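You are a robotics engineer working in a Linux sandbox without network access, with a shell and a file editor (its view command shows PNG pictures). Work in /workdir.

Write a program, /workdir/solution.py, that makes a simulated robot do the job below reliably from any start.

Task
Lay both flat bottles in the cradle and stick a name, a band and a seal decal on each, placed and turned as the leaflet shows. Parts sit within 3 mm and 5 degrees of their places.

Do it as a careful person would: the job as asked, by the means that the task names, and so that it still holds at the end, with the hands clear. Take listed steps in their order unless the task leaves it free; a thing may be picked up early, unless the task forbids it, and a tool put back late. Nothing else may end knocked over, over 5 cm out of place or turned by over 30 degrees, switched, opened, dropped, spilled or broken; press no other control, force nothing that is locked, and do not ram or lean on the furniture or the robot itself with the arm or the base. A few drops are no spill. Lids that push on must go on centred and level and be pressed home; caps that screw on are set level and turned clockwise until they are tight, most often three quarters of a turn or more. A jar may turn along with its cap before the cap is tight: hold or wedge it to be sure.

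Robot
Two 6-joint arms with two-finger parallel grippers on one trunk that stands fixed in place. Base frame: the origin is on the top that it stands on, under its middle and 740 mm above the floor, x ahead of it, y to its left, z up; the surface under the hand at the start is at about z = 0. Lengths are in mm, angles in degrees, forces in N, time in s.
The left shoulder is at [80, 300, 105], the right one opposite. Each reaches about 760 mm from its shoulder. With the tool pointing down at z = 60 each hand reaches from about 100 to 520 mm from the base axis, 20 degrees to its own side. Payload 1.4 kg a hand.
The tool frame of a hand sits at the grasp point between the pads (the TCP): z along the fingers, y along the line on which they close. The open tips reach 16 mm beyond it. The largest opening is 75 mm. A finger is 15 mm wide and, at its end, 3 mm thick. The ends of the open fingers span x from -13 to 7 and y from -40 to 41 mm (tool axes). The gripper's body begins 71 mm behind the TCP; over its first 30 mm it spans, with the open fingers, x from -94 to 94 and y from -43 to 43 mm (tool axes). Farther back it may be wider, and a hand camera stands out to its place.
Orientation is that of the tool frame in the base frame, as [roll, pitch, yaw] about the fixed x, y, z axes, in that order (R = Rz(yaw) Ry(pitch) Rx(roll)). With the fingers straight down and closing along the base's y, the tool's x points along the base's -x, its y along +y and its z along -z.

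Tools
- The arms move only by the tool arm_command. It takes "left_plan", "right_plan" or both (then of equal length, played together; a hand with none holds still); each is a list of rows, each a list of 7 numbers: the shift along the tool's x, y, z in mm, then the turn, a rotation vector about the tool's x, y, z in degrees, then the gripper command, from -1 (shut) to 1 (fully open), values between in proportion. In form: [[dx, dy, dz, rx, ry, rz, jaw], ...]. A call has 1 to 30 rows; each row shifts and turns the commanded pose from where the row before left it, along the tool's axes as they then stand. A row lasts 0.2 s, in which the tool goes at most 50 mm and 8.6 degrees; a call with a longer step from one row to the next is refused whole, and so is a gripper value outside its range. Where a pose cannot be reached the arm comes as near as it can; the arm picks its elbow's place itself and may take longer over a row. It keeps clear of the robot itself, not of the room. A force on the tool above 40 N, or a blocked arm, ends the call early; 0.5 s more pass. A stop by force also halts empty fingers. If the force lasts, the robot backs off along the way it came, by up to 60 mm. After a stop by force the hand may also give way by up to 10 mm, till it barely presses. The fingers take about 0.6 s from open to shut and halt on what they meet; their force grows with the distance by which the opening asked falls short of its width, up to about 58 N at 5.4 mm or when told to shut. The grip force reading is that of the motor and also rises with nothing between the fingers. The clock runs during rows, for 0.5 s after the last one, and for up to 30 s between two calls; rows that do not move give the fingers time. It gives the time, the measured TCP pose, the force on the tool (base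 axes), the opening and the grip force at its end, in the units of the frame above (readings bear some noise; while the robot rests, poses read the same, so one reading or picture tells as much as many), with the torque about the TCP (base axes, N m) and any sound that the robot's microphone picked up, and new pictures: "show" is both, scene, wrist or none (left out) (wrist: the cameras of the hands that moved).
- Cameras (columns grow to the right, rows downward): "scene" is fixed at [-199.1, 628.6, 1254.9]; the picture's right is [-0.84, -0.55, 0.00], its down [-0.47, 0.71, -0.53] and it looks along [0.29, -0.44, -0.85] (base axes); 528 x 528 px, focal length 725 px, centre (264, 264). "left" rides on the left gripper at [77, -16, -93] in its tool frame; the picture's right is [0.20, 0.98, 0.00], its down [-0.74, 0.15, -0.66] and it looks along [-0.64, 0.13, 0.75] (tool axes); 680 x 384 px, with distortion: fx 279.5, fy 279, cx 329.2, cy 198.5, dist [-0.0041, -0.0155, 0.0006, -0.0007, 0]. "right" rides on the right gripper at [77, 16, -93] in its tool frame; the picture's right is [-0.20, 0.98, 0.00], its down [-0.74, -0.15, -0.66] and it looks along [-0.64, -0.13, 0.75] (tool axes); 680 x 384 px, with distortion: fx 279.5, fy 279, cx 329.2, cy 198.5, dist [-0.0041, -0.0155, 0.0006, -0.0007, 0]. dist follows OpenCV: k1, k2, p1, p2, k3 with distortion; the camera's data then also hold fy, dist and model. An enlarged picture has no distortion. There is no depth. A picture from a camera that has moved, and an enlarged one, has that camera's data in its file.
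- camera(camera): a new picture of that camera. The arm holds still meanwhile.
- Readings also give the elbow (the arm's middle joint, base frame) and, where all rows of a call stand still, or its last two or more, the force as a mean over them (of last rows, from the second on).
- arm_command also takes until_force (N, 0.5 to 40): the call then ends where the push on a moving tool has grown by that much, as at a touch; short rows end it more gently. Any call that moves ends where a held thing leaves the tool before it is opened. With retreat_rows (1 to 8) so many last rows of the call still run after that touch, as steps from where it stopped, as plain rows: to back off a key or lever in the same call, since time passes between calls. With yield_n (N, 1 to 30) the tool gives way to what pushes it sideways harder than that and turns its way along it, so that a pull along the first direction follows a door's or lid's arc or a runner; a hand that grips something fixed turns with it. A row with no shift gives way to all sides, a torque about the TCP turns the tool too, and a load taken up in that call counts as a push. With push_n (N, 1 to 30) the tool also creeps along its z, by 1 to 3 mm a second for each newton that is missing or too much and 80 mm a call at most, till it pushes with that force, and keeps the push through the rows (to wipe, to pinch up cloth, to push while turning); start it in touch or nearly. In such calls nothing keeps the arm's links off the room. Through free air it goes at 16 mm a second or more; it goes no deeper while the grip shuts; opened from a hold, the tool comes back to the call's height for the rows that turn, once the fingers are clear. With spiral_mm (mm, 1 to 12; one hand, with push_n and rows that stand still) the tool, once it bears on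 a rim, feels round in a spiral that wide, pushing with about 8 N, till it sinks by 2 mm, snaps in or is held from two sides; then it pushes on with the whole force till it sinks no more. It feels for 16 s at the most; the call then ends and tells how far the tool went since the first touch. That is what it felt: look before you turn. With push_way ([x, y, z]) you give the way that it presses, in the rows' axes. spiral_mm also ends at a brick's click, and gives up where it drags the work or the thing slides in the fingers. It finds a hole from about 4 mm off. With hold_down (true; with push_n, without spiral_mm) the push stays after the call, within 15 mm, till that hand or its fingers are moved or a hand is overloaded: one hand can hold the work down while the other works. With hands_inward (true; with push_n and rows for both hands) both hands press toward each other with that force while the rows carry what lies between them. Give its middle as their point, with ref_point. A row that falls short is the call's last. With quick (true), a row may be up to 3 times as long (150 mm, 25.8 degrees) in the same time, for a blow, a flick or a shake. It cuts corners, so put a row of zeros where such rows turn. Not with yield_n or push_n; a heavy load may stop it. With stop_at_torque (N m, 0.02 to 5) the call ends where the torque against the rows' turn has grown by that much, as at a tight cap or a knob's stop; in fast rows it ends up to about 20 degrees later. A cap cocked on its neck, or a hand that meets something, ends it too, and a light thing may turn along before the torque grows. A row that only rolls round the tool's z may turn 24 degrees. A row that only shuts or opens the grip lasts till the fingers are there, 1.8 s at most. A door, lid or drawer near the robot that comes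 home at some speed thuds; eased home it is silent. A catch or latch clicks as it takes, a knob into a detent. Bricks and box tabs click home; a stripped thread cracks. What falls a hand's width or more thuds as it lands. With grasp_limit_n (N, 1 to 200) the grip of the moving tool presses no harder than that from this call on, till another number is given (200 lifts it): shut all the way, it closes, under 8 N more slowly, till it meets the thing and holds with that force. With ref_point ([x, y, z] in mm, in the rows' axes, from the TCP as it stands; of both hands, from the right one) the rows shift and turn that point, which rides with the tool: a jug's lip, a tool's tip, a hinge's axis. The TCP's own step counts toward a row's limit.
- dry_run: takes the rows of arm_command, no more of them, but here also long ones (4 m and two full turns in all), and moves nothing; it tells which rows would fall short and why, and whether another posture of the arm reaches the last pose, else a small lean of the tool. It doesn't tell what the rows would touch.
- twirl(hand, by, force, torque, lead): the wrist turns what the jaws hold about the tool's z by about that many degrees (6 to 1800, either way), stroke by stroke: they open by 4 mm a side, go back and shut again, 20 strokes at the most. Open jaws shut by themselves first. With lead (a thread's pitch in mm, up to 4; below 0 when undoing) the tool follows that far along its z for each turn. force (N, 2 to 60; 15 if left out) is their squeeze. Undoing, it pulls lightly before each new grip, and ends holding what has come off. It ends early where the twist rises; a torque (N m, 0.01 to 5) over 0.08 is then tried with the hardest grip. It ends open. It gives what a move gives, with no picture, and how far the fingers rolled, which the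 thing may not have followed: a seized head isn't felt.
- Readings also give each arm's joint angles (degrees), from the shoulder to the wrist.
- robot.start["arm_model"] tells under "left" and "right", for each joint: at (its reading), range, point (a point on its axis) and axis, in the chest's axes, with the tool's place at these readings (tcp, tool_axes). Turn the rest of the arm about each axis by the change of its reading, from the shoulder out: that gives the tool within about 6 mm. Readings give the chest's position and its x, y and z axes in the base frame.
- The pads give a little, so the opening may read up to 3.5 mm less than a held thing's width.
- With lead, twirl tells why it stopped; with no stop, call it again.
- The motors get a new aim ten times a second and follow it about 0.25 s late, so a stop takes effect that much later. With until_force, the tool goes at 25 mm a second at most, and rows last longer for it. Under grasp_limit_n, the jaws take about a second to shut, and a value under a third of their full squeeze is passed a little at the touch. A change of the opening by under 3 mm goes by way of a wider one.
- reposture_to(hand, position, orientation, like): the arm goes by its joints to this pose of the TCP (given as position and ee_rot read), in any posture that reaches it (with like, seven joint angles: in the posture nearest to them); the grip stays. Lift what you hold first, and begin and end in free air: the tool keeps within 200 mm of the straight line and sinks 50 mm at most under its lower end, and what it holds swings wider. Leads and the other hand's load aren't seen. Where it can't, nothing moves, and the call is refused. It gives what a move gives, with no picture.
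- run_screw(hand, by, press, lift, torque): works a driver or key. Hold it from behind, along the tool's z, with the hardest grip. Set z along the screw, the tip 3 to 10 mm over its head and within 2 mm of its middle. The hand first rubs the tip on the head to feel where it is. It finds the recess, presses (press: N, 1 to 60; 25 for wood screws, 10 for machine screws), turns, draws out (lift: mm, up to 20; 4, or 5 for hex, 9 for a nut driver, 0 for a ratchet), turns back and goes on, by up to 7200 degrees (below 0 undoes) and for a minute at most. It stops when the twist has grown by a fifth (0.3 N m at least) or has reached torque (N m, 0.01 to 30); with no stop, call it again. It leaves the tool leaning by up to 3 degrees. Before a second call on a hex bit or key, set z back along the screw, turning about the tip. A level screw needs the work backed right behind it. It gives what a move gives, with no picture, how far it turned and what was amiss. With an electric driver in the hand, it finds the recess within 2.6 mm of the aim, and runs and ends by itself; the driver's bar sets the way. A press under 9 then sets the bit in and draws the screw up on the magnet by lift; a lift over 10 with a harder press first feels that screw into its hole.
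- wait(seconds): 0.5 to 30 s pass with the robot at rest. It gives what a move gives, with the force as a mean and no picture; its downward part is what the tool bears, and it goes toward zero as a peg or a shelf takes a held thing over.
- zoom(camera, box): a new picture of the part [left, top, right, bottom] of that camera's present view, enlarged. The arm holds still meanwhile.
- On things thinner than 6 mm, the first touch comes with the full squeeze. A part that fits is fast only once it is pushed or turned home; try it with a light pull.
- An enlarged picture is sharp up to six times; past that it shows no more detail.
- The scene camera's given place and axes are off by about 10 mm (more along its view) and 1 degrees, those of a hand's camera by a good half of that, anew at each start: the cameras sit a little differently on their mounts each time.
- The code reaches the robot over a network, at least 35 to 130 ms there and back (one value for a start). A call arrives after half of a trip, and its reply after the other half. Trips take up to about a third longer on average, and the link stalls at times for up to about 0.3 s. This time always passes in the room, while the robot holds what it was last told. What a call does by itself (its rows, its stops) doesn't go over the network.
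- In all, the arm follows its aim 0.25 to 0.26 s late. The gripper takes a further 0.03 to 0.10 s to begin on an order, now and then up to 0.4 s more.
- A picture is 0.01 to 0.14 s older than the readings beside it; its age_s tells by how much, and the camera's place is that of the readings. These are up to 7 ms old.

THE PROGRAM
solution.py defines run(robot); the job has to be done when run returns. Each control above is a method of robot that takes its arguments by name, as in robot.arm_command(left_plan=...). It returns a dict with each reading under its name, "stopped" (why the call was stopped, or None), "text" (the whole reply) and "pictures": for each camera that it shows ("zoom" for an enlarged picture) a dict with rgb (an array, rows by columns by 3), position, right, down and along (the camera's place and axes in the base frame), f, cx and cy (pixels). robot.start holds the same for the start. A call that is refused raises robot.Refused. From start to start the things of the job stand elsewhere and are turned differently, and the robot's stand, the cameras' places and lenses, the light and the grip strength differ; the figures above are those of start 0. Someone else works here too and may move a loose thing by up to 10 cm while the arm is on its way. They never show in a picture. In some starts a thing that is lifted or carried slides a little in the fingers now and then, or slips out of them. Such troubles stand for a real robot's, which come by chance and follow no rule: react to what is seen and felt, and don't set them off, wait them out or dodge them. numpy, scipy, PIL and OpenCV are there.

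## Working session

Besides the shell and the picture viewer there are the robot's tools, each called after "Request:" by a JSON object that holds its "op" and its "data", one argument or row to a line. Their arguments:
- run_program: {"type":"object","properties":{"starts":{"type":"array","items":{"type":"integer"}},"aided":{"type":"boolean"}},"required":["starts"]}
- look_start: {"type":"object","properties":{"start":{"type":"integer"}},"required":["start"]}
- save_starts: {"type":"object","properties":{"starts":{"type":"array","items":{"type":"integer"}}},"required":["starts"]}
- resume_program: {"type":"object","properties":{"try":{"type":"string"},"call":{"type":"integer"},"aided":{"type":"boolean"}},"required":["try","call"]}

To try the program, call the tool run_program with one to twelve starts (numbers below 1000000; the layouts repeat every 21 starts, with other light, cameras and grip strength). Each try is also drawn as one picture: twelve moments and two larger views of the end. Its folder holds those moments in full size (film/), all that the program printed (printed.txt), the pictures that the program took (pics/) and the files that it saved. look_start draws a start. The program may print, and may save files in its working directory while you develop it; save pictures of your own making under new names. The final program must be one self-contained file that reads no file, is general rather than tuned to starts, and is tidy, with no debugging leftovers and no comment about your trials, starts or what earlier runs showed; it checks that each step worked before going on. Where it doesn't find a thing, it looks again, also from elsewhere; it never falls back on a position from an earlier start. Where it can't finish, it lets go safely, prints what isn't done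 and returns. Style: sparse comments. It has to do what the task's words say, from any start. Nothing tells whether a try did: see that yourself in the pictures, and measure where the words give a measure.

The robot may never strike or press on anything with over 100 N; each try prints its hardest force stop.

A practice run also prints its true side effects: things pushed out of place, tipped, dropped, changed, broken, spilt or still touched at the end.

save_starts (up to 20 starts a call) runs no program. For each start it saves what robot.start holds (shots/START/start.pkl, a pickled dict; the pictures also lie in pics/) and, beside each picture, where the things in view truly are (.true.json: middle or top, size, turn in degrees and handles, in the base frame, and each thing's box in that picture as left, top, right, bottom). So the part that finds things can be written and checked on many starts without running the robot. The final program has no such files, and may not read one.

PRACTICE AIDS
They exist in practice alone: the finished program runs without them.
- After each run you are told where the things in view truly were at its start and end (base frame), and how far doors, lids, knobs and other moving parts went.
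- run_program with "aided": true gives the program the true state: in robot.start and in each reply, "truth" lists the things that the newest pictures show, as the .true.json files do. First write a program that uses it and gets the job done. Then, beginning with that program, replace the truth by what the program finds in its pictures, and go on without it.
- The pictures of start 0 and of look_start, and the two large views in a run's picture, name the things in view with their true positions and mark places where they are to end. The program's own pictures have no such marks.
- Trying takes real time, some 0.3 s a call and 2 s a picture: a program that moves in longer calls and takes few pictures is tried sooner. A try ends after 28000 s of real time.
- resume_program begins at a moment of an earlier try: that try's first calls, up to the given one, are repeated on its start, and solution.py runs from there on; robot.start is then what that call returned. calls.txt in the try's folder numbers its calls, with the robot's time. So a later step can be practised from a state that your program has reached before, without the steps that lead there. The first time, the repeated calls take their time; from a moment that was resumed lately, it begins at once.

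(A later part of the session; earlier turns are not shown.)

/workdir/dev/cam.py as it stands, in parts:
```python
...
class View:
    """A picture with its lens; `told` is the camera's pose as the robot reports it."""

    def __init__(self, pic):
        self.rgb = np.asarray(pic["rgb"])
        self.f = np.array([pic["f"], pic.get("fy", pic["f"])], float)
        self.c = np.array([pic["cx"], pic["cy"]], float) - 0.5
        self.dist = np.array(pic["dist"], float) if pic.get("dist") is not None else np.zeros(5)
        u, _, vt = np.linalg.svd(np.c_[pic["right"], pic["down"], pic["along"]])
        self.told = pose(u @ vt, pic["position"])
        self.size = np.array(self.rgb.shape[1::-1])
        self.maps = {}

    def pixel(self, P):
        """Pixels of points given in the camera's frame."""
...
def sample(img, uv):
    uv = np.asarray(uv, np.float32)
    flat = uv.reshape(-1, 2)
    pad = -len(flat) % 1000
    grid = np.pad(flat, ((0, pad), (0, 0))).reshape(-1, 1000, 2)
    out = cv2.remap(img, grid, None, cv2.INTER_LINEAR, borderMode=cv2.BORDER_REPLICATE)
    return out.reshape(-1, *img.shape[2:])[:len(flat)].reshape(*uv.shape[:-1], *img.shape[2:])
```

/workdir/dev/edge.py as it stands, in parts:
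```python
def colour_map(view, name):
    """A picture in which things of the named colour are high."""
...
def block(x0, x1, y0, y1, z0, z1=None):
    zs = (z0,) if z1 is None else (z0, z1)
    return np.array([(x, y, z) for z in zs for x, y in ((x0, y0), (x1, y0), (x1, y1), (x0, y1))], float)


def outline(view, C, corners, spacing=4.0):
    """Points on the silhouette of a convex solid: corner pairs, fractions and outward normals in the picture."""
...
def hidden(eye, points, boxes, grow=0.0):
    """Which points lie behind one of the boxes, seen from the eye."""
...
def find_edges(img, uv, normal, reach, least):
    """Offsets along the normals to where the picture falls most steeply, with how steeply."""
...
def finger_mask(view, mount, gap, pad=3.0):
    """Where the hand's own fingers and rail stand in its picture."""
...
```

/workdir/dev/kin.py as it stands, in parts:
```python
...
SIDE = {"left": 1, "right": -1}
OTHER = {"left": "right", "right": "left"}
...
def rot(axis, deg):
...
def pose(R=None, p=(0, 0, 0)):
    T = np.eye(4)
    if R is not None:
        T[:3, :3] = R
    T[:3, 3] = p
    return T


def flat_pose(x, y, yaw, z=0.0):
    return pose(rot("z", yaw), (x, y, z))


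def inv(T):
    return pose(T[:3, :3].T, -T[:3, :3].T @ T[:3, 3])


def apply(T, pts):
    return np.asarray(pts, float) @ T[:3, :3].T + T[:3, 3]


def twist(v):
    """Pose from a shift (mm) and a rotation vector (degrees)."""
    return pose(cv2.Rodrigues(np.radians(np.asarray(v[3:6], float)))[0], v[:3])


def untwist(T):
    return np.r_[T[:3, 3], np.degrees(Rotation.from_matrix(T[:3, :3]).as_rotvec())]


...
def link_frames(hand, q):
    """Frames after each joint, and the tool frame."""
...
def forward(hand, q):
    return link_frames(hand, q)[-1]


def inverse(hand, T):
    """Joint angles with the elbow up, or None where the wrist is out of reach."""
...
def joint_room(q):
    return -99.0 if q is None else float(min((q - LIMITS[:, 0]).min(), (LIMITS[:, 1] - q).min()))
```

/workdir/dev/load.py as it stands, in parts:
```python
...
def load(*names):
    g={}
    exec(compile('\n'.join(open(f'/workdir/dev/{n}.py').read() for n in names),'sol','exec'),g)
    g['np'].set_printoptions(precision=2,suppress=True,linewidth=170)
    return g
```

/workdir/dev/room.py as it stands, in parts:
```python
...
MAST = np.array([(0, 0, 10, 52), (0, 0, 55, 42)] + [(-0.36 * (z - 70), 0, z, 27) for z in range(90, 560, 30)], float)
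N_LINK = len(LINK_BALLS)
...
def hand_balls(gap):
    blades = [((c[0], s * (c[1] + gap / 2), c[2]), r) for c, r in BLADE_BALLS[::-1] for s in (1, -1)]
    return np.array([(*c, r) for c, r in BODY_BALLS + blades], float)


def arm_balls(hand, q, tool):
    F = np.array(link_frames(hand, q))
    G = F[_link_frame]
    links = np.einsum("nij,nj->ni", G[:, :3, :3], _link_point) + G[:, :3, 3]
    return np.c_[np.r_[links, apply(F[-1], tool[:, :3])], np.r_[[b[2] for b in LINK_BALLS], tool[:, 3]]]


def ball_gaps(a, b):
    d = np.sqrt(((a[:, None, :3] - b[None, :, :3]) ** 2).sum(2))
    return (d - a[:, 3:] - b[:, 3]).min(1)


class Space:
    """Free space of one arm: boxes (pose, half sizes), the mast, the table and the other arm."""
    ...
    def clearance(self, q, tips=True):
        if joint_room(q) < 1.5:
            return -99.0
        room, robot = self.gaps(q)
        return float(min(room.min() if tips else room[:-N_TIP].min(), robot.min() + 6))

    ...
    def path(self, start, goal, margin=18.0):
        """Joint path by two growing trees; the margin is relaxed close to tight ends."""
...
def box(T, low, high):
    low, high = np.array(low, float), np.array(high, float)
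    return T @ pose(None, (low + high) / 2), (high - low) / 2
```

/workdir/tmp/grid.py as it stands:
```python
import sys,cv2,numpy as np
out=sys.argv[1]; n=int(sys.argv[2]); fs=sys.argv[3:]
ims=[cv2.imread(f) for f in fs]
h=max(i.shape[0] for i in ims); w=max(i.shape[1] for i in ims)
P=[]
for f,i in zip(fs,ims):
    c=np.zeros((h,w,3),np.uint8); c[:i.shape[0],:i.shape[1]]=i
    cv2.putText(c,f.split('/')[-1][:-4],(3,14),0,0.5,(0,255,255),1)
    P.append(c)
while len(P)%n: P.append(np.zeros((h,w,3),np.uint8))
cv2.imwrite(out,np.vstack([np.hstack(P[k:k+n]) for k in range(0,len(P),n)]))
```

```bash
cd /workdir; cat > dev/belief.py <<'E'


# ---------------------------------------------------------------- where things and hands truly are

MASSES = [(1, (0, 0, 130), 1.3), (2, (-50, 0, 125), 1.0), (3, (-40, 0, 60), 0.45), (4, (0, 0, 0), 0.4),
          (5, (5, 0, 85), 0.7)]


def gravity_torque(hand, q):
    F, s = link_frames(hand, q), SIDE[hand]
    axes = [-s * F[0][:3, 2], F[1][:3, 1], F[2][:3, 1], F[3][:3, 1], -s * F[4][:3, 0], -s * F[5][:3, 2]]
    torque = np.zeros(6)
    for k, centre, mass in MASSES:
        p = apply(F[k], centre)
        for j in range(k + 1):
            d = p - F[j][:3, 3]
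            torque[j] += 0.00981 * mass * (d[0] * axes[j][1] - d[1] * axes[j][0])
    return torque


class Stance:
    """An arm as its motors read it; `lag` is command less reading."""

    def __init__(self, hand, q, lag=np.zeros(6), gap=75.0):
        self.hand, self.q, self.gap = hand, q, gap
        self.load, self.push = gravity_torque(hand, q), np.tanh(lag / 0.2)


class Belief:
    """Kalman filter over the arms' errors, the cameras' mounts and the places of things."""

    def __init__(self, mounts):
        self.mounts, self.at, self.level = mounts, {}, {}
        self.x, self.P = np.zeros(0), np.zeros((0, 0))
        for h in SIDE:
            self.set((h, "base"), (4, 4, 4, 0.9, 0.9, 0.9))
            self.set((h, "joint"), (1.2, 0.8, 1.0, 1.3, 1.3, 1.3))
            self.set((h, "sag"), (0.01, 0.06, 0.08, 0.3, 0.4, 0.4), (0, 0.06, 0.05, 0.4, 0.4, 0.4))
            self.set((h, "play"), (0.06,) * 6, (-0.14, -0.05, -0.04, -0.06, -0.05, -0.07))
            self.set((h, "mount"), (3.5, 3.5, 5, 0.6, 0.6, 0.6))
            self.set((h, "now"), (0.1,) * 6)
        self.set("scene", (10, 10, 22, 1, 1, 1))

    def set(self, key, sigma, value=0.0):
        if key not in self.at:
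            n = len(self.x)
            self.at[key] = np.arange(n, n + len(sigma))
            self.x, self.P = np.pad(self.x, (0, len(sigma))), np.pad(self.P, (0, len(sigma)))
        i = self.at[key]
        self.x[i], self.P[i], self.P[:, i] = value, 0, 0
        self.P[i, i] = np.square(sigma)

    def loosen(self, key, sigma):
        i = self.at[key]
        self.P[i, i] += np.square(sigma)

    def moved(self, hand, degrees):
        """The part of an arm's error that no model covers fades as the arm moves."""
        i, keep = self.at[hand, "now"], math.exp(-degrees / 25) * 0.9
        self.x[i] *= keep
        self.P[i] *= keep
        self.P[:, i] *= keep
        self.P[i, i] += 0.1 ** 2 * (1 - keep ** 2)

    def base(self, hand, x):
        foot = pose(None, (60, 300 * SIDE[hand], 0))
        return foot @ twist(x[self.at[hand, "base"]]) @ inv(foot)

    def bias(self, st, x):
        part = {k: x[self.at[st.hand, k]] for k in ("joint", "sag", "play", "now")}
        return part["joint"] + part["now"] + part["sag"] * st.load + part["play"] * st.push

    def tool(self, st, x=None):
        x = self.x if x is None else x
        return self.base(st.hand, x) @ forward(st.hand, st.q + self.bias(st, x))

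    def joints(self, hand, T):
        """Readings at which the tool is truly at T."""
        q = inverse(hand, inv(self.base(hand, self.x)) @ T)
        return None if q is None else q - self.bias(Stance(hand, q), self.x)

    def mount(self, hand, x=None):
        return self.mounts[hand] @ twist((self.x if x is None else x)[self.at[hand, "mount"]])

    def camera(self, view, x=None):
        x = self.x if x is None else x
        if view.stance is None:
            return view.told @ twist(x[self.at["scene"]])
        return self.tool(view.stance, x) @ self.mount(view.stance.hand, x)

    def thing(self, key, x=None):
        return flat_pose(*(self.x if x is None else x)[self.at[key]], self.level.get(key, 0.0))

    def camera_states(self, view):
        if view.stance is None:
            return self.at["scene"]
        return np.concatenate([self.at[view.stance.hand, k] for k in ("base", "joint", "sag", "play", "mount", "now")])

    def seen_from(self, view, key, x):
        return inv(self.camera(view, x)) @ self.thing(key, x)

    def slope(self, view, key):
        """How a thing's pose in the camera's frame changes with the state."""
        J = np.zeros((6, len(self.x)))
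        back = inv(self.seen_from(view, key, self.x))
        for i in np.r_[self.camera_states(view), self.at[key]]:
            x = self.x.copy()
            x[i] += 0.01
            D = self.seen_from(view, key, x) @ back
            J[:, i] = np.r_[D[:3, 3], D[2, 1], D[0, 2], D[1, 0]] / 0.01
        return J

    def observe(self, view, x, solids, boxes, reach):
        """Edge points of the solids near where state x puts them."""
        C, found, tried = self.camera(view, x), [], 0
        for key, corners, colour, least in solids:
            T = self.thing(key, x)
            o = outline(view, inv(C) @ T, corners, view.spacing)
            if o is None or not len(o[0]):
                continue
            i, j, t, normal = o
            p = corners[i] + (corners[j] - corners[i]) * t[:, None]
            uv = view.pixel(apply(inv(C) @ T, p))
            ok = ~hidden(C[:3, 3], apply(T, p), boxes(key, colour, x))
            if view.mask is not None:
                ok &= sample(view.mask, uv) < 0.5
            if not ok.any():
                continue
            offset, steep = find_edges(colour_map(view, colour), uv[ok], normal[ok], reach, least)
            good = steep > 0
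            tried += ok.sum()
            found.append((key, p[ok][good], normal[ok][good], (uv[ok] + normal[ok] * offset[:, None])[good], ok.sum()))
        return found

    def misfit(self, view, x, found, slopes):
        C, rs, Js = inv(self.camera(view, x)), [np.zeros(0)], [np.zeros((0, len(x)))]
        for key, p, normal, uv, _ in found:
            Q = apply(C @ self.thing(key, x), p)
            g = np.c_[normal, -(normal * Q[:, :2]).sum(1) / Q[:, 2]] * view.f[0] / Q[:, 2:]
            rs.append(((view.pixel(Q) - uv) * normal).sum(1))
            Js.append(np.c_[g, np.cross(Q, g)] @ slopes[key])
        return np.concatenate(rs), np.concatenate(Js)

    def fit(self, view, solids, boxes, reach, x=None, slopes=None):
        slopes = slopes or {k: self.slope(view, k) for k in {s[0] for s in solids}}
        info, x = np.linalg.inv(self.P), (self.x if x is None else x).copy()
        while True:
            found = self.observe(view, x, solids, boxes, reach)
            for scale in (reach / 2.5, reach / 4, reach / 5):
                r, J = self.misfit(view, x, found, slopes)
                w = 1 / (1 + (r / scale) ** 2) ** 1.5 / (2.5 * scale) ** 2
                H = info + J.T @ (J * w[:, None])
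                x -= np.linalg.solve(H, J.T @ (w * r) + info @ (x - self.x))
            if reach <= 2.5:
                break
            reach = max(2.5, reach * 0.6)
        r, _ = self.misfit(view, x, found, slopes)
        hits, k = {}, 0
        for key, p, _, _, tried in found:
            hits[key] = hits.get(key, 0) + np.array([(np.abs(r[k:k + len(p)]) < 1.0).sum(), tried])
            k += len(p)
        return x, np.linalg.inv(H), hits, (x - self.x) @ info @ (x - self.x), found, r
E
python3 - <<'E'
import re
s=open('/workdir/dev/cam.py').read()
s=s.replace("def __init__(self, pic):","def __init__(self, pic, stance=None):").replace("        self.maps = {}","        self.stance, self.maps, self.mask, self.spacing = stance, {}, None, 4.0")
open('/workdir/dev/cam.py','w').write(s)
E
cat > dev/things.py <<'E'


# ---------------------------------------------------------------- the things of the job (mm, in their own frames)

BED_Y, BED_Z, FEEDER_Z, FEEDER_EDGE = 68.0, 24.0, 75.3, -40.7
# decal: length along the feeder's x, width, centre on the feeder, centre along the bottle, turn on the bottle
DECALS = {"name": (60.0, 22.0, (-32.5, 3.0), -21.0, 0.0), "band": (44.0, 22.0, (-38.5, 44.0), -67.0, -90.0),
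          "seal": (38.0, 32.0, (-38.5, -42.0), 30.0, -90.0)}


def decal_shape(kind):
    a, b = DECALS[kind][0] / 2, DECALS[kind][1] / 2
    return np.array([(a, 0, 0), (0, b, 0), (-a, 0, 0), (0, -b, 0)]) if kind == "seal" else block(-a, a, -b, b, 0)


def cradle_solids():
    beds = [("cradle", block(-82.4, 51.6, s * BED_Y - 29.2, s * BED_Y + 29.2, 18, BED_Z), "blue", 10) for s in (1, -1)]
    return beds + [("cradle", block(-96, 92.2, -112.1, 112.1, 0, 4), "dark", 12)]


def feeder_solids(hand, kinds):
    key = ("feeder", hand)
    return [(key, block(FEEDER_EDGE, 38.6, -64, 64, 75), "white", 25)] + [
        (key, decal_shape(k) + (*DECALS[k][2], FEEDER_Z), "warm", 20) for k in kinds]
E
cat > dev/rig1.py <<'E'


def read_pose(r, hand):
    return pose(Rotation.from_euler("xyz", r[hand + "_ee_rot"], degrees=True).as_matrix(), r[hand + "_position"])


def read_q(r, hand):
    q = np.delete(np.array(r[hand + "_joint angles"], float), 2)
    other = inverse(hand, read_pose(r, hand))
    return q if other is None or np.abs(other - q).max() > 0.5 else (q + other) / 2


def pinch_rotation(heading, pitch, skew, flip):
    R = rot("z", heading) @ rot("y", pitch) @ np.array([[0, 0, 1], [1, 0, 0], [0, 1, 0.0]]) @ rot("y", skew)
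    return R @ rot("z", 180) if flip else R


TIP = np.array([0.5, 0, 16.0])
MOUNT_R = {}
for h_, s_ in SIDE.items():
    u_, _, vt_ = np.linalg.svd(np.array([[0.2026 * s_, -0.7385, -0.6432], [0.9793, 0.1526 * s_, 0.1332 * s_], [0, -0.6568, 0.7541]]))
    MOUNT_R[h_] = pose(u_ @ vt_, (77.4, -16 * s_, -92.5))


class Rig:
    def __init__(self, robot, state=None):
        self.robot, self.r = robot, robot.start
        self.cmd = {h: read_pose(self.r, h) for h in SIDE}
        self.gap = {h: self.r[h + "_finger_gap"] for h in SIDE}
        self.belief = Belief(MOUNT_R)
        self.leaflet = None
        self.left_on = {h: ["name", "band", "seal"] for h in SIDE}
        self.log = []

    def q(self, h):
        return read_q(self.r, h)

    def stance(self, h):
        return Stance(h, self.q(h), inverse(h, self.cmd[h]) - self.q(h), self.r[h + "_finger_gap"])

    def tool(self, h):
        return self.belief.tool(self.stance(h))

    def boxes(self):
        T = self.belief.thing
        B = [box(T("cradle"), (-96, -112, 0), (92, 112, 44)), box(T("cradle"), (138, -60, 0), (162, 60, 56)),
             box(np.eye(4), (490, -700, 0), (700, 700, 72))]
        for h in SIDE:
            B.append(box(T(("feeder", h)), (-61, -66, 72), (41, 66, 76)))
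            B.append(box(T(("feeder", h)), (-41, -66, 0), (41, 66, 76)))
            B.append(box(T(("bottle", h)), (-87, -29, 0), (87, 29, 34)))
        B.append(box(self.leaflet @ pose(rot("y", 27), (-96, 0, 0)), (0, -210, -20), (100, 210, 300)))
        return B

    def screens(self, key, colour, x):
        T, B = self.belief.thing, [box(np.eye(4), (-45, -45, 0), (45, 45, 90))]
        for h in SIDE:
            B.append(box(T(("feeder", h), x), (-39, -64, 0), (39, 64, 74)))
            if colour != "warm":
                for k in self.left_on[h]:
                    a, b, (cx, cy) = DECALS[k][:3]
                    B.append(box(T(("feeder", h), x), (cx - a / 2 - 1, cy - b / 2 - 1, 77), (cx + a / 2 + 1, cy + b / 2 + 1, 77.5)))
        for s in (1, -1):
            for t in (1, -1):
                for c in (40, -72):
                    B.append(box(T("cradle", x), (c - 8, 68 * s + 33 * t - 3, 0), (c + 8, 68 * s + 33 * t + 3, 40)))
            B.append(box(T("cradle", x), (-91, 68 * s - 22, 0), (-85, 68 * s + 22, 40)))
        return B

    def space(self, h, gap=None):
        o = OTHER[h]
        return Space(h, self.boxes(), arm_balls(o, self.q(o), hand_balls(self.gap[o])), hand_balls(self.gap[h] if gap is None else gap))

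    def send(self, h, poses, gap=None, **kw):
        if gap is not None:
            self.gap[h] = gap
        rows, q0 = [], self.q(h)
        for T in poses:
            rows.append([*untwist(inv(self.cmd[h]) @ T), min(1.0, self.gap[h] / 37.5 - 1)])
            self.cmd[h] = T
        for k in range(0, len(rows), 30):
            self.r = self.robot.arm_command(**{h + "_plan": [[float(x) for x in r] for r in rows[k:k + 30]]}, **(kw if k + 30 >= len(rows) else {}))
            if self.r["stopped"]:
                print("STOPPED", self.r["stopped"])
                self.cmd[h] = read_pose(self.r, h)
                break
        self.belief.moved(h, np.abs(self.q(h) - q0).max())
        return self.r

    def aim(self, h, T):
        return forward(h, self.belief.joints(h, T))

    def line(self, h, Ts, mm=20, deg=6, **kw):
        A, poses = self.cmd[h], []
        for T in (Ts if isinstance(Ts, list) else [Ts]):
            B = self.aim(h, T)
            v = untwist(inv(A) @ B)
            n = int(max(np.linalg.norm(v[:3]) / mm, np.linalg.norm(v[3:]) / deg)) + 1
            poses += [A @ twist(v * k / n) for k in range(1, n + 1)]
            A = B
        return self.send(h, poses, **kw)

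    def settle(self, h, T, tol=0.8, tries=6, point=TIP):
        for n in range(tries):
            now = self.tool(h)
            miss = apply(T, point) - apply(now, point)
            if np.linalg.norm(miss) < tol:
                break
            want = pose(now[:3, :3], now[:3, 3] + miss)
            d = self.belief.joints(h, want) - self.belief.joints(h, now)
            q, cmd = self.q(h), inverse(h, self.cmd[h])
            lag = cmd - q
            band = np.array([0.25, 0.55, 0.45, 0.55, 0.35, 0.35])
            lead = np.where(d * lag > 0, np.maximum(np.abs(lag), band * 0.8), band * 0.8) * np.sign(d)
            self.send(h, [forward(h, np.where(np.abs(d) > 0.06, q + d + lead, cmd))] * 2)
        miss = apply(T, point) - apply(self.tool(h), point)
        print("  settle", n, miss.round(1))
        return miss

    def travel(self, h, goal, **kw):
        start = inverse(h, self.cmd[h])
        way = self.space(h).path(start, goal)
        if way is None:
            raise RuntimeError("no path")
        poses = []
        for a, b in zip(way, way[1:]):
            n = int(np.abs(b - a).max() / 8) + 1
            while True:
                Ts = [forward(h, a + (b - a) * k / n) for k in range(n + 1)]
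                v = np.array([untwist(inv(A) @ B) for A, B in zip(Ts, Ts[1:])])
                if np.linalg.norm(v[:, :3], axis=1).max() < 35 and np.linalg.norm(v[:, 3:], axis=1).max() < 8.2:
                    break
                n += 1
            poses += Ts[1:]
        return self.send(h, poses + poses[-1:], **kw)

    def shoot(self, h):
        v = View(self.robot.camera(camera=h)["pictures"][h], self.stance(h))
        v.mask = finger_mask(v, self.belief.mount(h), v.stance.gap, 5)
        return v

    def look(self, h, reach=8, solids=None):
        v = self.shoot(h)
        solids = solids or cradle_solids() + sum((feeder_solids(k, [d for d in self.left_on[k] if d != "seal"]) for k in SIDE), [])
        before = self.tool(h)
        x, P, hits, chi, found, r = self.belief.fit(v, solids, self.screens, reach)
        self.belief.x, self.belief.P = x, P
        print("look", h, {k: a.tolist() for k, a in hits.items()}, round(chi, 1), (apply(self.tool(h), TIP) - apply(before, TIP)).round(1))
        return v

    def view_pose(self, h, target, dist, rng, clear=28, near=True):
        best, sp, q0 = None, self.space(h), self.q(h)
        for _ in range(600):
            R = rot("z", rng.uniform(-180, 180)) @ rot("y", 180 - rng.uniform(0, 50)) @ rot("z", rng.uniform(-180, 180))
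            d = R @ MOUNT_R[h][:3, :3] @ np.array([0, -0.33, 0.94])
            if d[2] > -0.75:
                continue
            q = inverse(h, pose(R, target - d * dist - R @ MOUNT_R[h][:3, 3]))
            if joint_room(q) < 5:
                continue
            cost = np.abs(q - q0).max() + 60 * d[2] if near else rng.random()
            if (best is None or cost < best[0]) and sp.clearance(q) > clear:
                best = cost, q
        return best[1]

    def zoom(self, cam, P, half):
        if cam == "scene":
            v = View(self.scene)
        else:
            v = View(self.robot.start["pictures"][cam] if "pictures" in self.robot.start and cam in self.robot.start["pictures"] else self.pic0[cam], self.stance(cam))
        Q = apply(inv(self.belief.camera(v)), P)
        u, w = v.pixel(Q)
        a = half * v.f[0] / Q[2]
        b = a * v.size[0] / v.size[1]
        return self.robot.zoom(camera=cam, box=[int(max(0, u - b)), int(max(0, w - a)), int(min(v.size[0], u + b)), int(min(v.size[1], w + a))])


def setup_truth(rig, truth):
    B = rig.belief
    y0 = [t for t in truth if t["name"] == "decal squeegee"][0]["centre"][1]
    B.set("cradle", (0.3, 0.3, 0.1), (165, y0, 0))
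    for t in truth:
        h = "left" if t["centre"][1] > y0 else "right"
        v = (t["centre"][0], t["centre"][1], t["yaw"] + 90)
        if t["name"] == "decal feeder":
            B.set(("feeder", h), (0.4, 0.4, 0.4), v)
        if t["name"] == "flat red bottle":
            B.set(("bottle", h), (0.4, 0.4, 0.4), v)
        if t["name"] == "leaflet":
            rig.leaflet = flat_pose(*v)
    rig.scene = rig.robot.start["pictures"]["scene"]
    rig.pic0 = rig.robot.start["pictures"]


def save_state(rig, name):
    import pickle
    d = dict(rig.__dict__)
    d.pop("robot")
    d["belief"] = dict(rig.belief.__dict__)
    pickle.dump(d, open(name + ".pkl", "wb"))


def load_state(rig, path):
    import pickle
    d = pickle.load(open(path, "rb")) if isinstance(path, str) else pickle.loads(path)
    rig.belief.__dict__.update(d.pop("belief"))
    rig.__dict__.update(d)
E
cat > tmp/exp.py <<'E'
def run(robot):
    import os
    print(os.getcwd(), os.listdir('.'), os.path.exists('/workdir/dev'))
    np.set_printoptions(precision=2,suppress=True,linewidth=170)
    rig=Rig(robot); setup_truth(rig,robot.start['truth']); B=rig.belief
    rng=np.random.default_rng(0)
    for h in SIDE:
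        for n,(tg,dist) in enumerate([(apply(B.thing(('feeder',h)),(-20,0,75)),200),(apply(B.thing('cradle'),(0,20*SIDE[h],20)),230),(apply(B.thing('cradle'),(0,40*SIDE[h],20)),200),(apply(B.thing(('feeder',h)),(-20,0,75)),160)]):
            rig.travel(h,rig.view_pose(h,tg,dist,rng,near=n!=2)); rig.look(h,28 if n<2 else 14)
    print(B.x)
    for h in SIDE:
        T=B.thing(('bottle',h))@pose(rot('y',180),(-12,0,60))
        rig.travel(h,B.joints(h,T)); rig.look(h)
        T=T@pose(None,(0,0,38)); rig.line(h,T); rig.settle(h,T,1.5); rig.shoot(h)
        r=rig.send(h,[rig.cmd[h]],gap=0); print(r[h+'_finger_gap'],r[h+'_gripper_force'])
        G=inv(rig.tool(h))@B.thing(('bottle',h))
        rig.line(h,T@pose(None,(0,0,-100))); rig.shoot(h)
        B.level['bottle',h]=24; B.set(('bottle',h),(1,1,1),(168,B.x[B.at['cradle']][1]+68*SIDE[h],0))
        T=B.thing(('bottle',h))@inv(G)
        rig.gap[h]=58; sp=rig.space(h); rig.gap[h]=0
        up=pose(None,(0,0,75))@T
        rig.travel(h,B.joints(h,up)); rig.look(h)
        rig.line(h,pose(None,(0,0,25))@T); rig.settle(h,pose(None,(0,0,25))@T); rig.shoot(h)
        r=rig.line(h,pose(None,(0,0,-1))@T,mm=6); print(rig.tool(h)[:3,3]-T[:3,3],r[h+'_ft_force'])
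        rig.send(h,[rig.cmd[h]],gap=75)
        rig.line(h,up); rig.shoot(h)
        rig.travel(h,rig.view_pose(h,apply(B.thing(('feeder',h)),(-20,0,75)),200,rng))
    save_state(rig,'s1')
E
cat > mk.sh <<'E'
cd /workdir; cat dev/kin.py dev/room.py dev/cam.py dev/edge.py dev/things.py dev/belief.py dev/rig1.py tmp/exp.py > solution.py
E
sh mk.sh
```

```text
(no output)
```

Request:
{"op": "run_program", "data": {
  "starts": [4],
  "aided": true
}}

```text
start 4: the program ran to its end; ended at 70 s after 59 calls; force stops 0; side effects: none; picture: runs/010_start4/film.png
truly, at the start (base frame, mm): flat red bottle middle [314.0, 345.0, 17.0], turned -78.0 degrees; band decal middle [194.0, 223.0, 75.0], turned -4.0 degrees; name decal middle [197.0, 182.0, 75.0], turned -94.0 degrees; blue seal decal middle [187.0, 138.0, 75.0], turned -4.0 degrees; flat red bottle middle [270.0, -455.0, 17.0], turned -71.0 degrees; band decal middle [266.0, -183.0, 75.0], turned -7.0 degrees; name decal middle [267.0, -225.0, 75.0], turned -97.0 degrees; green seal decal middle [255.0, -269.0, 75.0], turned -7.0 degrees; decal feeder middle [299.0, -232.0, 38.0], turned -97.0 degrees; name decal carton middle [560.0, -390.0, 35.0], turned -87.0 degrees; decal feeder middle [229.0, 176.0, 38.0], turned -94.0 degrees; leaflet middle [512.0, -58.0, 133.0], turned -87.0 degrees; decal squeegee middle [315.0, -60.0, 30.0], turned -90.0 degrees; seal decal carton middle [550.0, -565.0, 35.0], turned -95.0 degrees
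truly, at the end (base frame, mm): flat red bottle middle [167.0, 8.0, 43.0], turned -90.0 degrees; band decal middle [194.0, 223.0, 75.0], turned -4.0 degrees; name decal middle [197.0, 182.0, 75.0], turned -94.0 degrees; blue seal decal middle [187.0, 138.0, 75.0], turned -4.0 degrees; flat red bottle middle [169.0, -128.0, 43.0], turned -90.0 degrees; band decal middle [266.0, -183.0, 75.0], turned -7.0 degrees; name decal middle [267.0, -225.0, 75.0], turned -97.0 degrees; green seal decal middle [255.0, -269.0, 75.0], turned -7.0 degrees; decal feeder middle [229.0, 176.0, 38.0], turned -94.0 degrees; decal feeder middle [299.0, -232.0, 38.0], turned -97.0 degrees; decal squeegee middle [315.0, -60.0, 30.0], turned -90.0 degrees; leaflet middle [512.0, -58.0, 133.0], turned -87.0 degrees; name decal carton middle [560.0, -390.0, 35.0], turned -87.0 degrees
/workdir/runs/010_start4 ['.link', 'solution.py', 'printed.txt', 'pics'] True
look left {'cradle': [213, 281], ('feeder', 'left'): [220, 220], ('feeder', 'right'): [68, 82]} 6.8 [-0.2  4.   4.3]
look left {'cradle': [229, 287], ('feeder', 'left'): [10, 21], ('feeder', 'right'): [69, 71]} 5.4 [-4.1  1.  -2.5]
look left {'cradle': [247, 351], ('feeder', 'right'): [7, 8]} 3.8 [-2.9 -1.1 -2.9]
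look left {'cradle': [45, 75], ('feeder', 'left'): [177, 204]} 2.2 [ 1.  -1.9 -0.8]
look right {'cradle': [172, 248], ('feeder', 'left'): [43, 80], ('feeder', 'right'): [215, 216]} 14.1 [-5.4 -1.7  7.1]
look right {'cradle': [196, 277], ('feeder', 'left'): [87, 104], ('feeder', 'right'): [56, 64]} 5.7 [-5.4  0.7 -2.8]
look right {'cradle': [222, 272], ('feeder', 'right'): [55, 58]} 3.8 [0.4 3.4 1.2]
look right {'cradle': [39, 44], ('feeder', 'right'): [211, 212]} 5.7 [2.5 0.3 1.1]
[   1.71    0.85   -1.93   -0.32   -1.43    0.06   -0.08    0.73    0.13   -0.34    0.59    2.77   -0.      0.06    0.06    0.52    0.46    0.41   -0.15   -0.06   -0.05
   -0.09   -0.05   -0.09    0.98    4.18   -6.37    0.04    0.59   -0.36    0.03   -0.     -0.05   -0.      0.01   -0.01   -4.67   -4.51   -4.87    0.4    -1.32   -0.08
   -0.15   -0.06   -0.22   -1.69   -2.07    3.49   -0.      0.11    0.03    0.52    0.49    0.4    -0.13   -0.06   -0.01   -0.08   -0.05   -0.07   -1.54   -1.97  -10.34
   -0.55   -0.4     0.74    0.01   -0.02   -0.06   -0.04   -0.04    0.02    0.      0.      0.      0.      0.      0.    165.07  -60.28    0.02  314.    345.     12.
  270.   -455.     19.    298.83 -231.71   -6.91  229.07  176.24   -4.35]
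look left {} 0.0 [0. 0. 0.]
  settle 3 [-0.1  0.4  0.1]
57.8 49.8
look left {'cradle': [107, 310], ('feeder', 'left'): [153, 157], ('feeder', 'right'): [91, 105]} 2.0 [ 1.1 -0.1 -0.1]
  settle 5 [-0.1  0.6  0. ]
[ 0.7  -0.07  3.42] [0.8, -0.5, 4.0]
look right {('feeder', 'right'): [54, 61]} 1.4 [0.6 0.2 1.6]
  settle 1 [1.2 0.3 0.7]
57.8 49.7
look right {'cradle': [26, 321], ('feeder', 'left'): [8, 9], ('feeder', 'right'): [10, 20]} 1.5 [ 0.1  0.6 -1.1]
  settle 1 [-0.1 -0.2  0.4]
[-0.45  0.43  3.96] [-0.1, -0.1, 5.0]
```

```bash
cd /workdir; ls runs/010_start4/pics/*.png | tr '\n' ' '; tail -2 runs/010_start4/calls.txt; python3 tmp/grid.py tmp/a.png 2 $(ls runs/010_start4/pics/*left.png | tail -7 | sed -n '2,7p')
```

```text
runs/010_start4/pics/000_left.png runs/010_start4/pics/000_right.png runs/010_start4/pics/000_scene.png runs/010_start4/pics/002_left.png runs/010_start4/pics/004_left.png runs/010_start4/pics/007_left.png runs/010_start4/pics/009_left.png runs/010_start4/pics/011_right.png runs/010_start4/pics/014_right.png runs/010_start4/pics/016_right.png runs/010_start4/pics/019_right.png runs/010_start4/pics/021_left.png runs/010_start4/pics/027_left.png runs/010_start4/pics/031_left.png runs/010_start4/pics/033_left.png runs/010_start4/pics/042_left.png runs/010_start4/pics/047_left.png runs/010_start4/pics/051_right.png runs/010_start4/pics/054_right.png runs/010_start4/pics/058_right.png runs/010_start4/pics/060_right.png runs/010_start4/pics/064_right.png runs/010_start4/pics/068_right.png 58 68.0 s camera
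59 69.8 s arm_command
```

View /workdir/tmp/a.png

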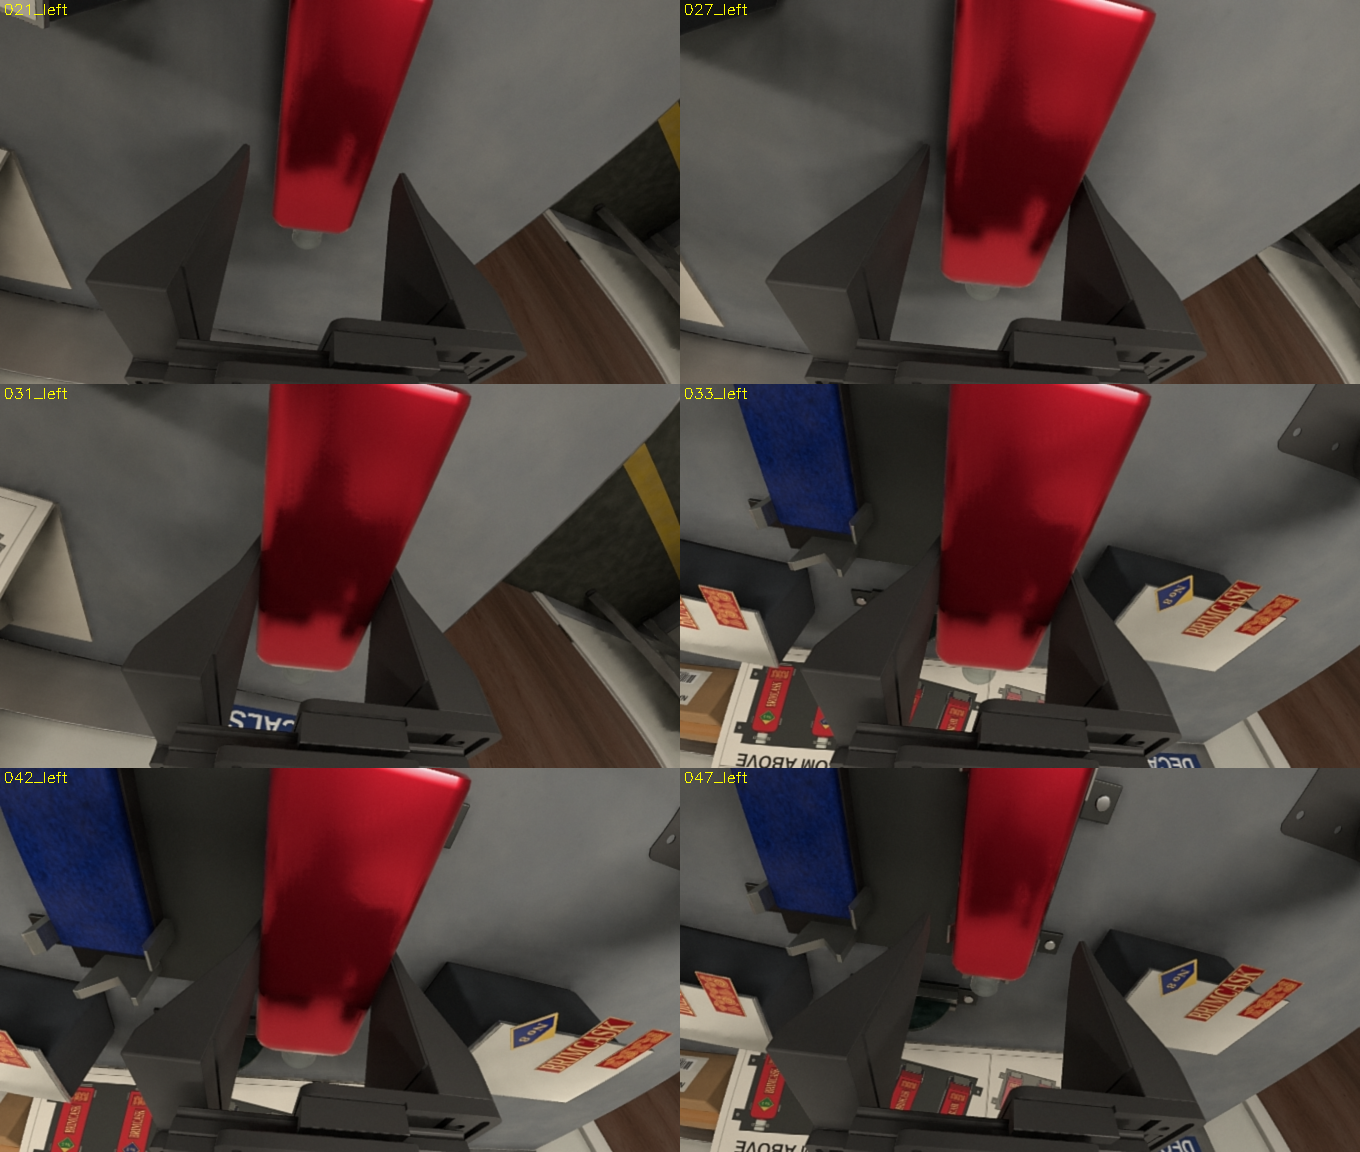

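```bash
cd /workdir; cat >> dev/rig1.py <<'E'


def watch(rig, h, target, direction, dist, clear=20, avoid=None):
    rng = np.random.default_rng(0)
    best, sp = None, rig.space(h)
    if avoid is not None:
        sp.fixed = np.r_[sp.fixed, avoid]
    direction = np.array(direction, float) / np.linalg.norm(direction)
    for _ in range(3000):
        d = direction + rng.normal(size=3) * 0.15
        d /= np.linalg.norm(d)
        a = MOUNT_R[h][:3, :3] @ np.array([rng.uniform(-0.5, 0.5), rng.uniform(-0.45, -0.3), 1])
        a /= np.linalg.norm(a)
        R = Rotation.from_rotvec(d * rng.uniform(-np.pi, np.pi)).as_matrix() @ Rotation.align_vectors([d], [a])[0].as_matrix()
        dd = dist * rng.uniform(0.9, 1.3)
        q = rig.belief.joints(h, pose(R, target - d * dd - R @ MOUNT_R[h][:3, 3]))
        if joint_room(q) < 5:
            continue
        cost = np.linalg.norm(d - direction) + dd / dist * 0.3
        if (best is None or cost < best[0]) and sp.clearance(q) > clear:
            best = cost, q
    return best[1]


def tip_pose(F, x, y, z, pitch, skew=0, flip=0):
    R = pinch_rotation(0, pitch, skew, flip)
    return F @ pose(R, np.array([x, y, z]) - R @ TIP)
E
cat > tmp/exp.py <<'E'
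def run(robot):
    np.set_printoptions(precision=2,suppress=True,linewidth=170)
    rig=Rig(robot); load_state(rig,'/workdir/runs/010_start4/s1.pkl'); B=rig.belief
    h,o='left','right'
    F=B.thing(('feeder',h)); al=55
    P=lambda x,z,a=al: tip_pose(F,x,3,z,a)
    for T in (P(-75,95),P(-52,75)): print(B.joints(h,T),rig.space(h,20).clearance(B.joints(h,T),False))
    rig.send(h,[rig.cmd[h]],gap=22)
    rig.travel(h,B.joints(h,P(-78,95))); rig.look(h)
    tg=apply(F,(-45,3,85))
    rig.travel(o,watch(rig,o,tg,(0.1,1,-0.3),260)); rig.look(o)
    Z=lambda: rig.zoom(o,tg,38)
    rig.line(h,P(-72,76)); rig.settle(h,P(-72,76)); rig.look(h); Z()
    rig.line(h,P(-52,76),mm=5); rig.settle(h,P(-52,76)); Z(); rig.zoom(h,tg-(0,0,10),35)
    save_state(rig,'s2')
    rig.send(h,[rig.cmd[h]],gap=12); Z()
    r=rig.send(h,[rig.cmd[h]],gap=0); Z(); print(r['text'])
    for x,z in ((-49,83),(-42,93),(-32,105),(-25,120),(-25,140)):
        r=rig.line(h,P(x,z),mm=4); print(x,z,apply(inv(F)@rig.tool(h),TIP),r[h+'_ft_force'],r[h+'_finger_gap']); Z()
    rig.shoot(h)
    save_state(rig,'s3')
E
sh mk.sh
```

```text
(no output)
```

Request:
{"op": "resume_program", "data": {
  "try": "010_start4",
  "call": 59,
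  "aided": true
}}

```text
start 4: the program crashed; ended at 90 s after 16 calls; force stops 0; side effects: none; picture: runs/011_start4/film.png
truly, at the start (base frame, mm): flat red bottle middle [314.0, 345.0, 17.0], turned -78.0 degrees; band decal middle [194.0, 223.0, 75.0], turned -4.0 degrees; name decal middle [197.0, 182.0, 75.0], turned -94.0 degrees; blue seal decal middle [187.0, 138.0, 75.0], turned -4.0 degrees; flat red bottle middle [270.0, -455.0, 17.0], turned -71.0 degrees; band decal middle [266.0, -183.0, 75.0], turned -7.0 degrees; name decal middle [267.0, -225.0, 75.0], turned -97.0 degrees; green seal decal middle [255.0, -269.0, 75.0], turned -7.0 degrees; decal feeder middle [299.0, -232.0, 38.0], turned -97.0 degrees; name decal carton middle [560.0, -390.0, 35.0], turned -87.0 degrees; decal feeder middle [229.0, 176.0, 38.0], turned -94.0 degrees; leaflet middle [512.0, -58.0, 133.0], turned -87.0 degrees; decal squeegee middle [315.0, -60.0, 30.0], turned -90.0 degrees; seal decal carton middle [550.0, -565.0, 35.0], turned -95.0 degrees
truly, at the end (base frame, mm): flat red bottle middle [167.0, 8.0, 43.0], turned -90.0 degrees; band decal middle [194.0, 223.0, 75.0], turned -4.0 degrees; name decal middle [197.0, 182.0, 75.0], turned -94.0 degrees; blue seal decal middle [187.0, 138.0, 75.0], turned -4.0 degrees; flat red bottle middle [169.0, -128.0, 43.0], turned -90.0 degrees; name decal middle [267.0, -225.0, 75.0], turned -97.0 degrees; green seal decal middle [255.0, -269.0, 75.0], turned -7.0 degrees; decal feeder middle [229.0, 176.0, 38.0], turned -94.0 degrees; decal squeegee middle [315.0, -60.0, 30.0], turned -90.0 degrees; decal feeder middle [299.0, -232.0, 38.0], turned -97.0 degrees; leaflet middle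 [512.0, -58.0, 133.0], turned -87.0 degrees
[ 93.45 -27.47 134.68  71.19 122.79  -4.06] 9.02499741006514
[ 85.15 -28.12 139.81  61.16 122.33 -13.97] 18.65456417399561
look left {'cradle': [34, 74], ('feeder', 'left'): [170, 185]} 3.2 [ 0.2  0.9 -0.1]
look right {('feeder', 'left'): [89, 118]} 1.9 [-1.   0.7  1.4]
  settle 5 [  6.7   2.9 -24.7]
look left {'cradle': [36, 71], ('feeder', 'left'): [172, 186]} 2.2 [ 0.2  0.4 -0.2]
Traceback (most recent call last):
  File "solution.py", line 790, in run
    rig.line(h,P(-52,76),mm=5); rig.settle(h,P(-52,76)); Z(); rig.zoom(h,tg-(0,0,10),35)
                                ~~~~~~~~~~^^^^^^^^^^^^^
  File "solution.py", line 657, in settle
    self.send(h, [forward(h, np.where(np.abs(d) > 0.06, q + d + lead, cmd))] * 2)
    ~~~~~~~~~^^^^^^^^^^^^^^^^^^^^^^^^^^^^^^^^^^^^^^^^^^^^^^^^^^^^^^^^^^^^^^^^^^^^
  File "solution.py", line 624, in send
    self.r = self.robot.arm_command(**{h + "_plan": [[float(x) for x in r] for r in rows[k:k + 30]]}, **(kw if k + 30 >= len(rows) else {}))
             ~~~~~~~~~~~~~~~~~~~~~~^^^^^^^^^^^^^^^^^^^^^^^^^^^^^^^^^^^^^^^^^^^^^^^^^^^^^^^^^^^^^^^^^^^^^^^^^^^^^^^^^^^^^^^^^^^^^^^^^^^^^^^^^
Refused: row 1 steps farther than a row can; nothing moved
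```

```bash
cd /workdir; ls runs/011_start4/pics/*.png runs/011_start4/film/*| tr '\n' ' '; python3 tmp/grid.py tmp/a.png 2 runs/011_start4/pics/*left.png runs/011_start4/pics/*zoom.png  runs/011_start4/film/11*
```

```text
runs/011_start4/film/00_0s.png runs/011_start4/film/01_8s.png runs/011_start4/film/02_20s.png runs/011_start4/film/03_25s.png runs/011_start4/film/04_31s.png runs/011_start4/film/05_43s.png runs/011_start4/film/06_53s.png runs/011_start4/film/07_64s.png runs/011_start4/film/08_70s.png runs/011_start4/film/09_79s.png runs/011_start4/film/10_89s.png runs/011_start4/film/11_90s.png runs/011_start4/pics/074_left.png runs/011_start4/pics/077_right.png runs/011_start4/pics/086_left.png runs/011_start4/pics/087_zoom.png 
```

View /workdir/tmp/a.png

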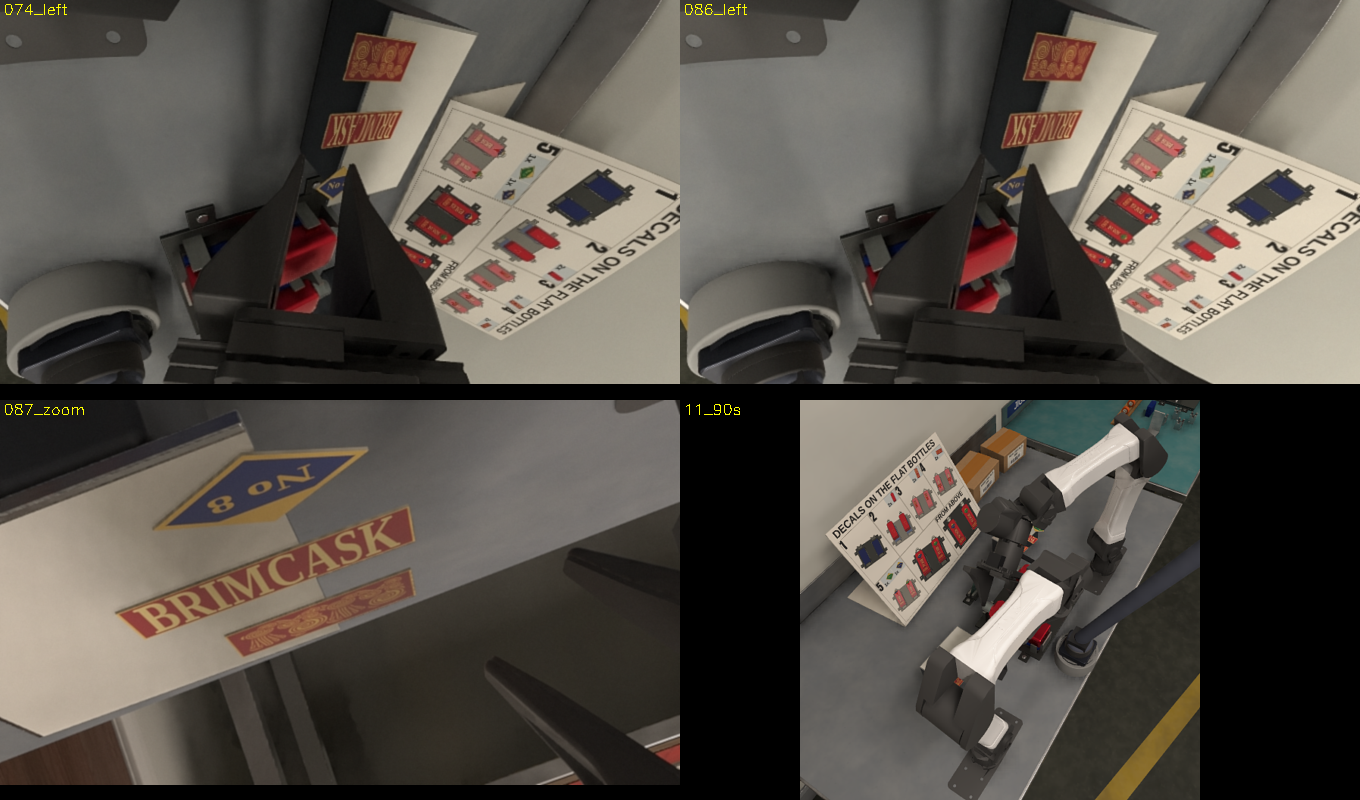

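```bash
cd /workdir; cp tmp/exp.py tmp/exp_pinch.py; cat > tmp/exp.py <<'E'
def run(robot):
    import pickle,re
    np.set_printoptions(precision=2,suppress=True,linewidth=170)
    rig=Rig(robot); setup_truth(rig,robot.start['truth']); B=rig.belief
    rng=np.random.default_rng(1); out=[]
    def probe(h,qs):
        A=rig.cmd[h]; rows=[]
        for q in qs:
            T=forward(h,q); rows.append([float(x) for x in untwist(inv(A)@T)]+[rig.gap[h]/37.5-1]); A=T
        t=robot.dry_run(**{h+'_plan':rows})['text']
        m=re.search(r'\(row (\d+)',t)
        return (int(m.group(1))-1 if m else None),t
    def gaps(h,q,kind):
        o=OTHER[h]; b=arm_balls(h,q,hand_balls(rig.gap[h]))
        if kind=='arm': return ball_gaps(b,arm_balls(o,rig.q(o),hand_balls(rig.gap[o]))).min()
        return min(ball_gaps(b[2:],MAST).min(),ball_gaps(b[13:],b[:7]).min(),ball_gaps(b[N_LINK:],b[7:11]).min())
    rig.send('left',[rig.cmd['left']],gap=15); rig.send('right',[rig.cmd['right']],gap=15)
    for h,kind,N in (('left','self',220),('right','self',120),('left','arm',160)):
        if kind=='arm': rig.travel('right',inverse('right',pose(rot('z',60)@rot('y',165),(200,-70,130))))
        rig.travel(h,np.array([35,-10,110,60,90,0.]))
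        q0=inverse(h,rig.cmd[h]); n=0
        while n<N:
            R=rot('z',rng.uniform(-180,180))@rot('y',180-rng.uniform(0,60))@rot('z',rng.uniform(-180,180))
            p=(rng.uniform(20,300),SIDE[h]*rng.uniform(-120,400),rng.uniform(60,150))
            q=inverse(h,pose(R,p))
            if joint_room(q)<3 or not -35<gaps(h,q,kind)<-8: continue
            ts=np.linspace(0,1,41); g=np.array([min(gaps(h,q0+(q-q0)*t,k) for k in ('self','arm')) for t in ts])
            t0=ts[np.argmax(g<45)]
            if g[0]<45: t0=0.2
            ts=np.r_[np.linspace(0,t0,9)[1:],np.linspace(t0,1,23)[1:]]
            qs=[q0+(q-q0)*t for t in ts]
            k,t=probe(h,qs); n+=1
            out.append((h,kind,qs,k,t,rig.q(OTHER[h])))
            if n<8: print(k,t[-200:],None if k is None else round(gaps(h,qs[k],kind),1))
    pickle.dump(out,open('dry.pkl','wb'))
E
sh mk.sh
```

```text
(no output)
```

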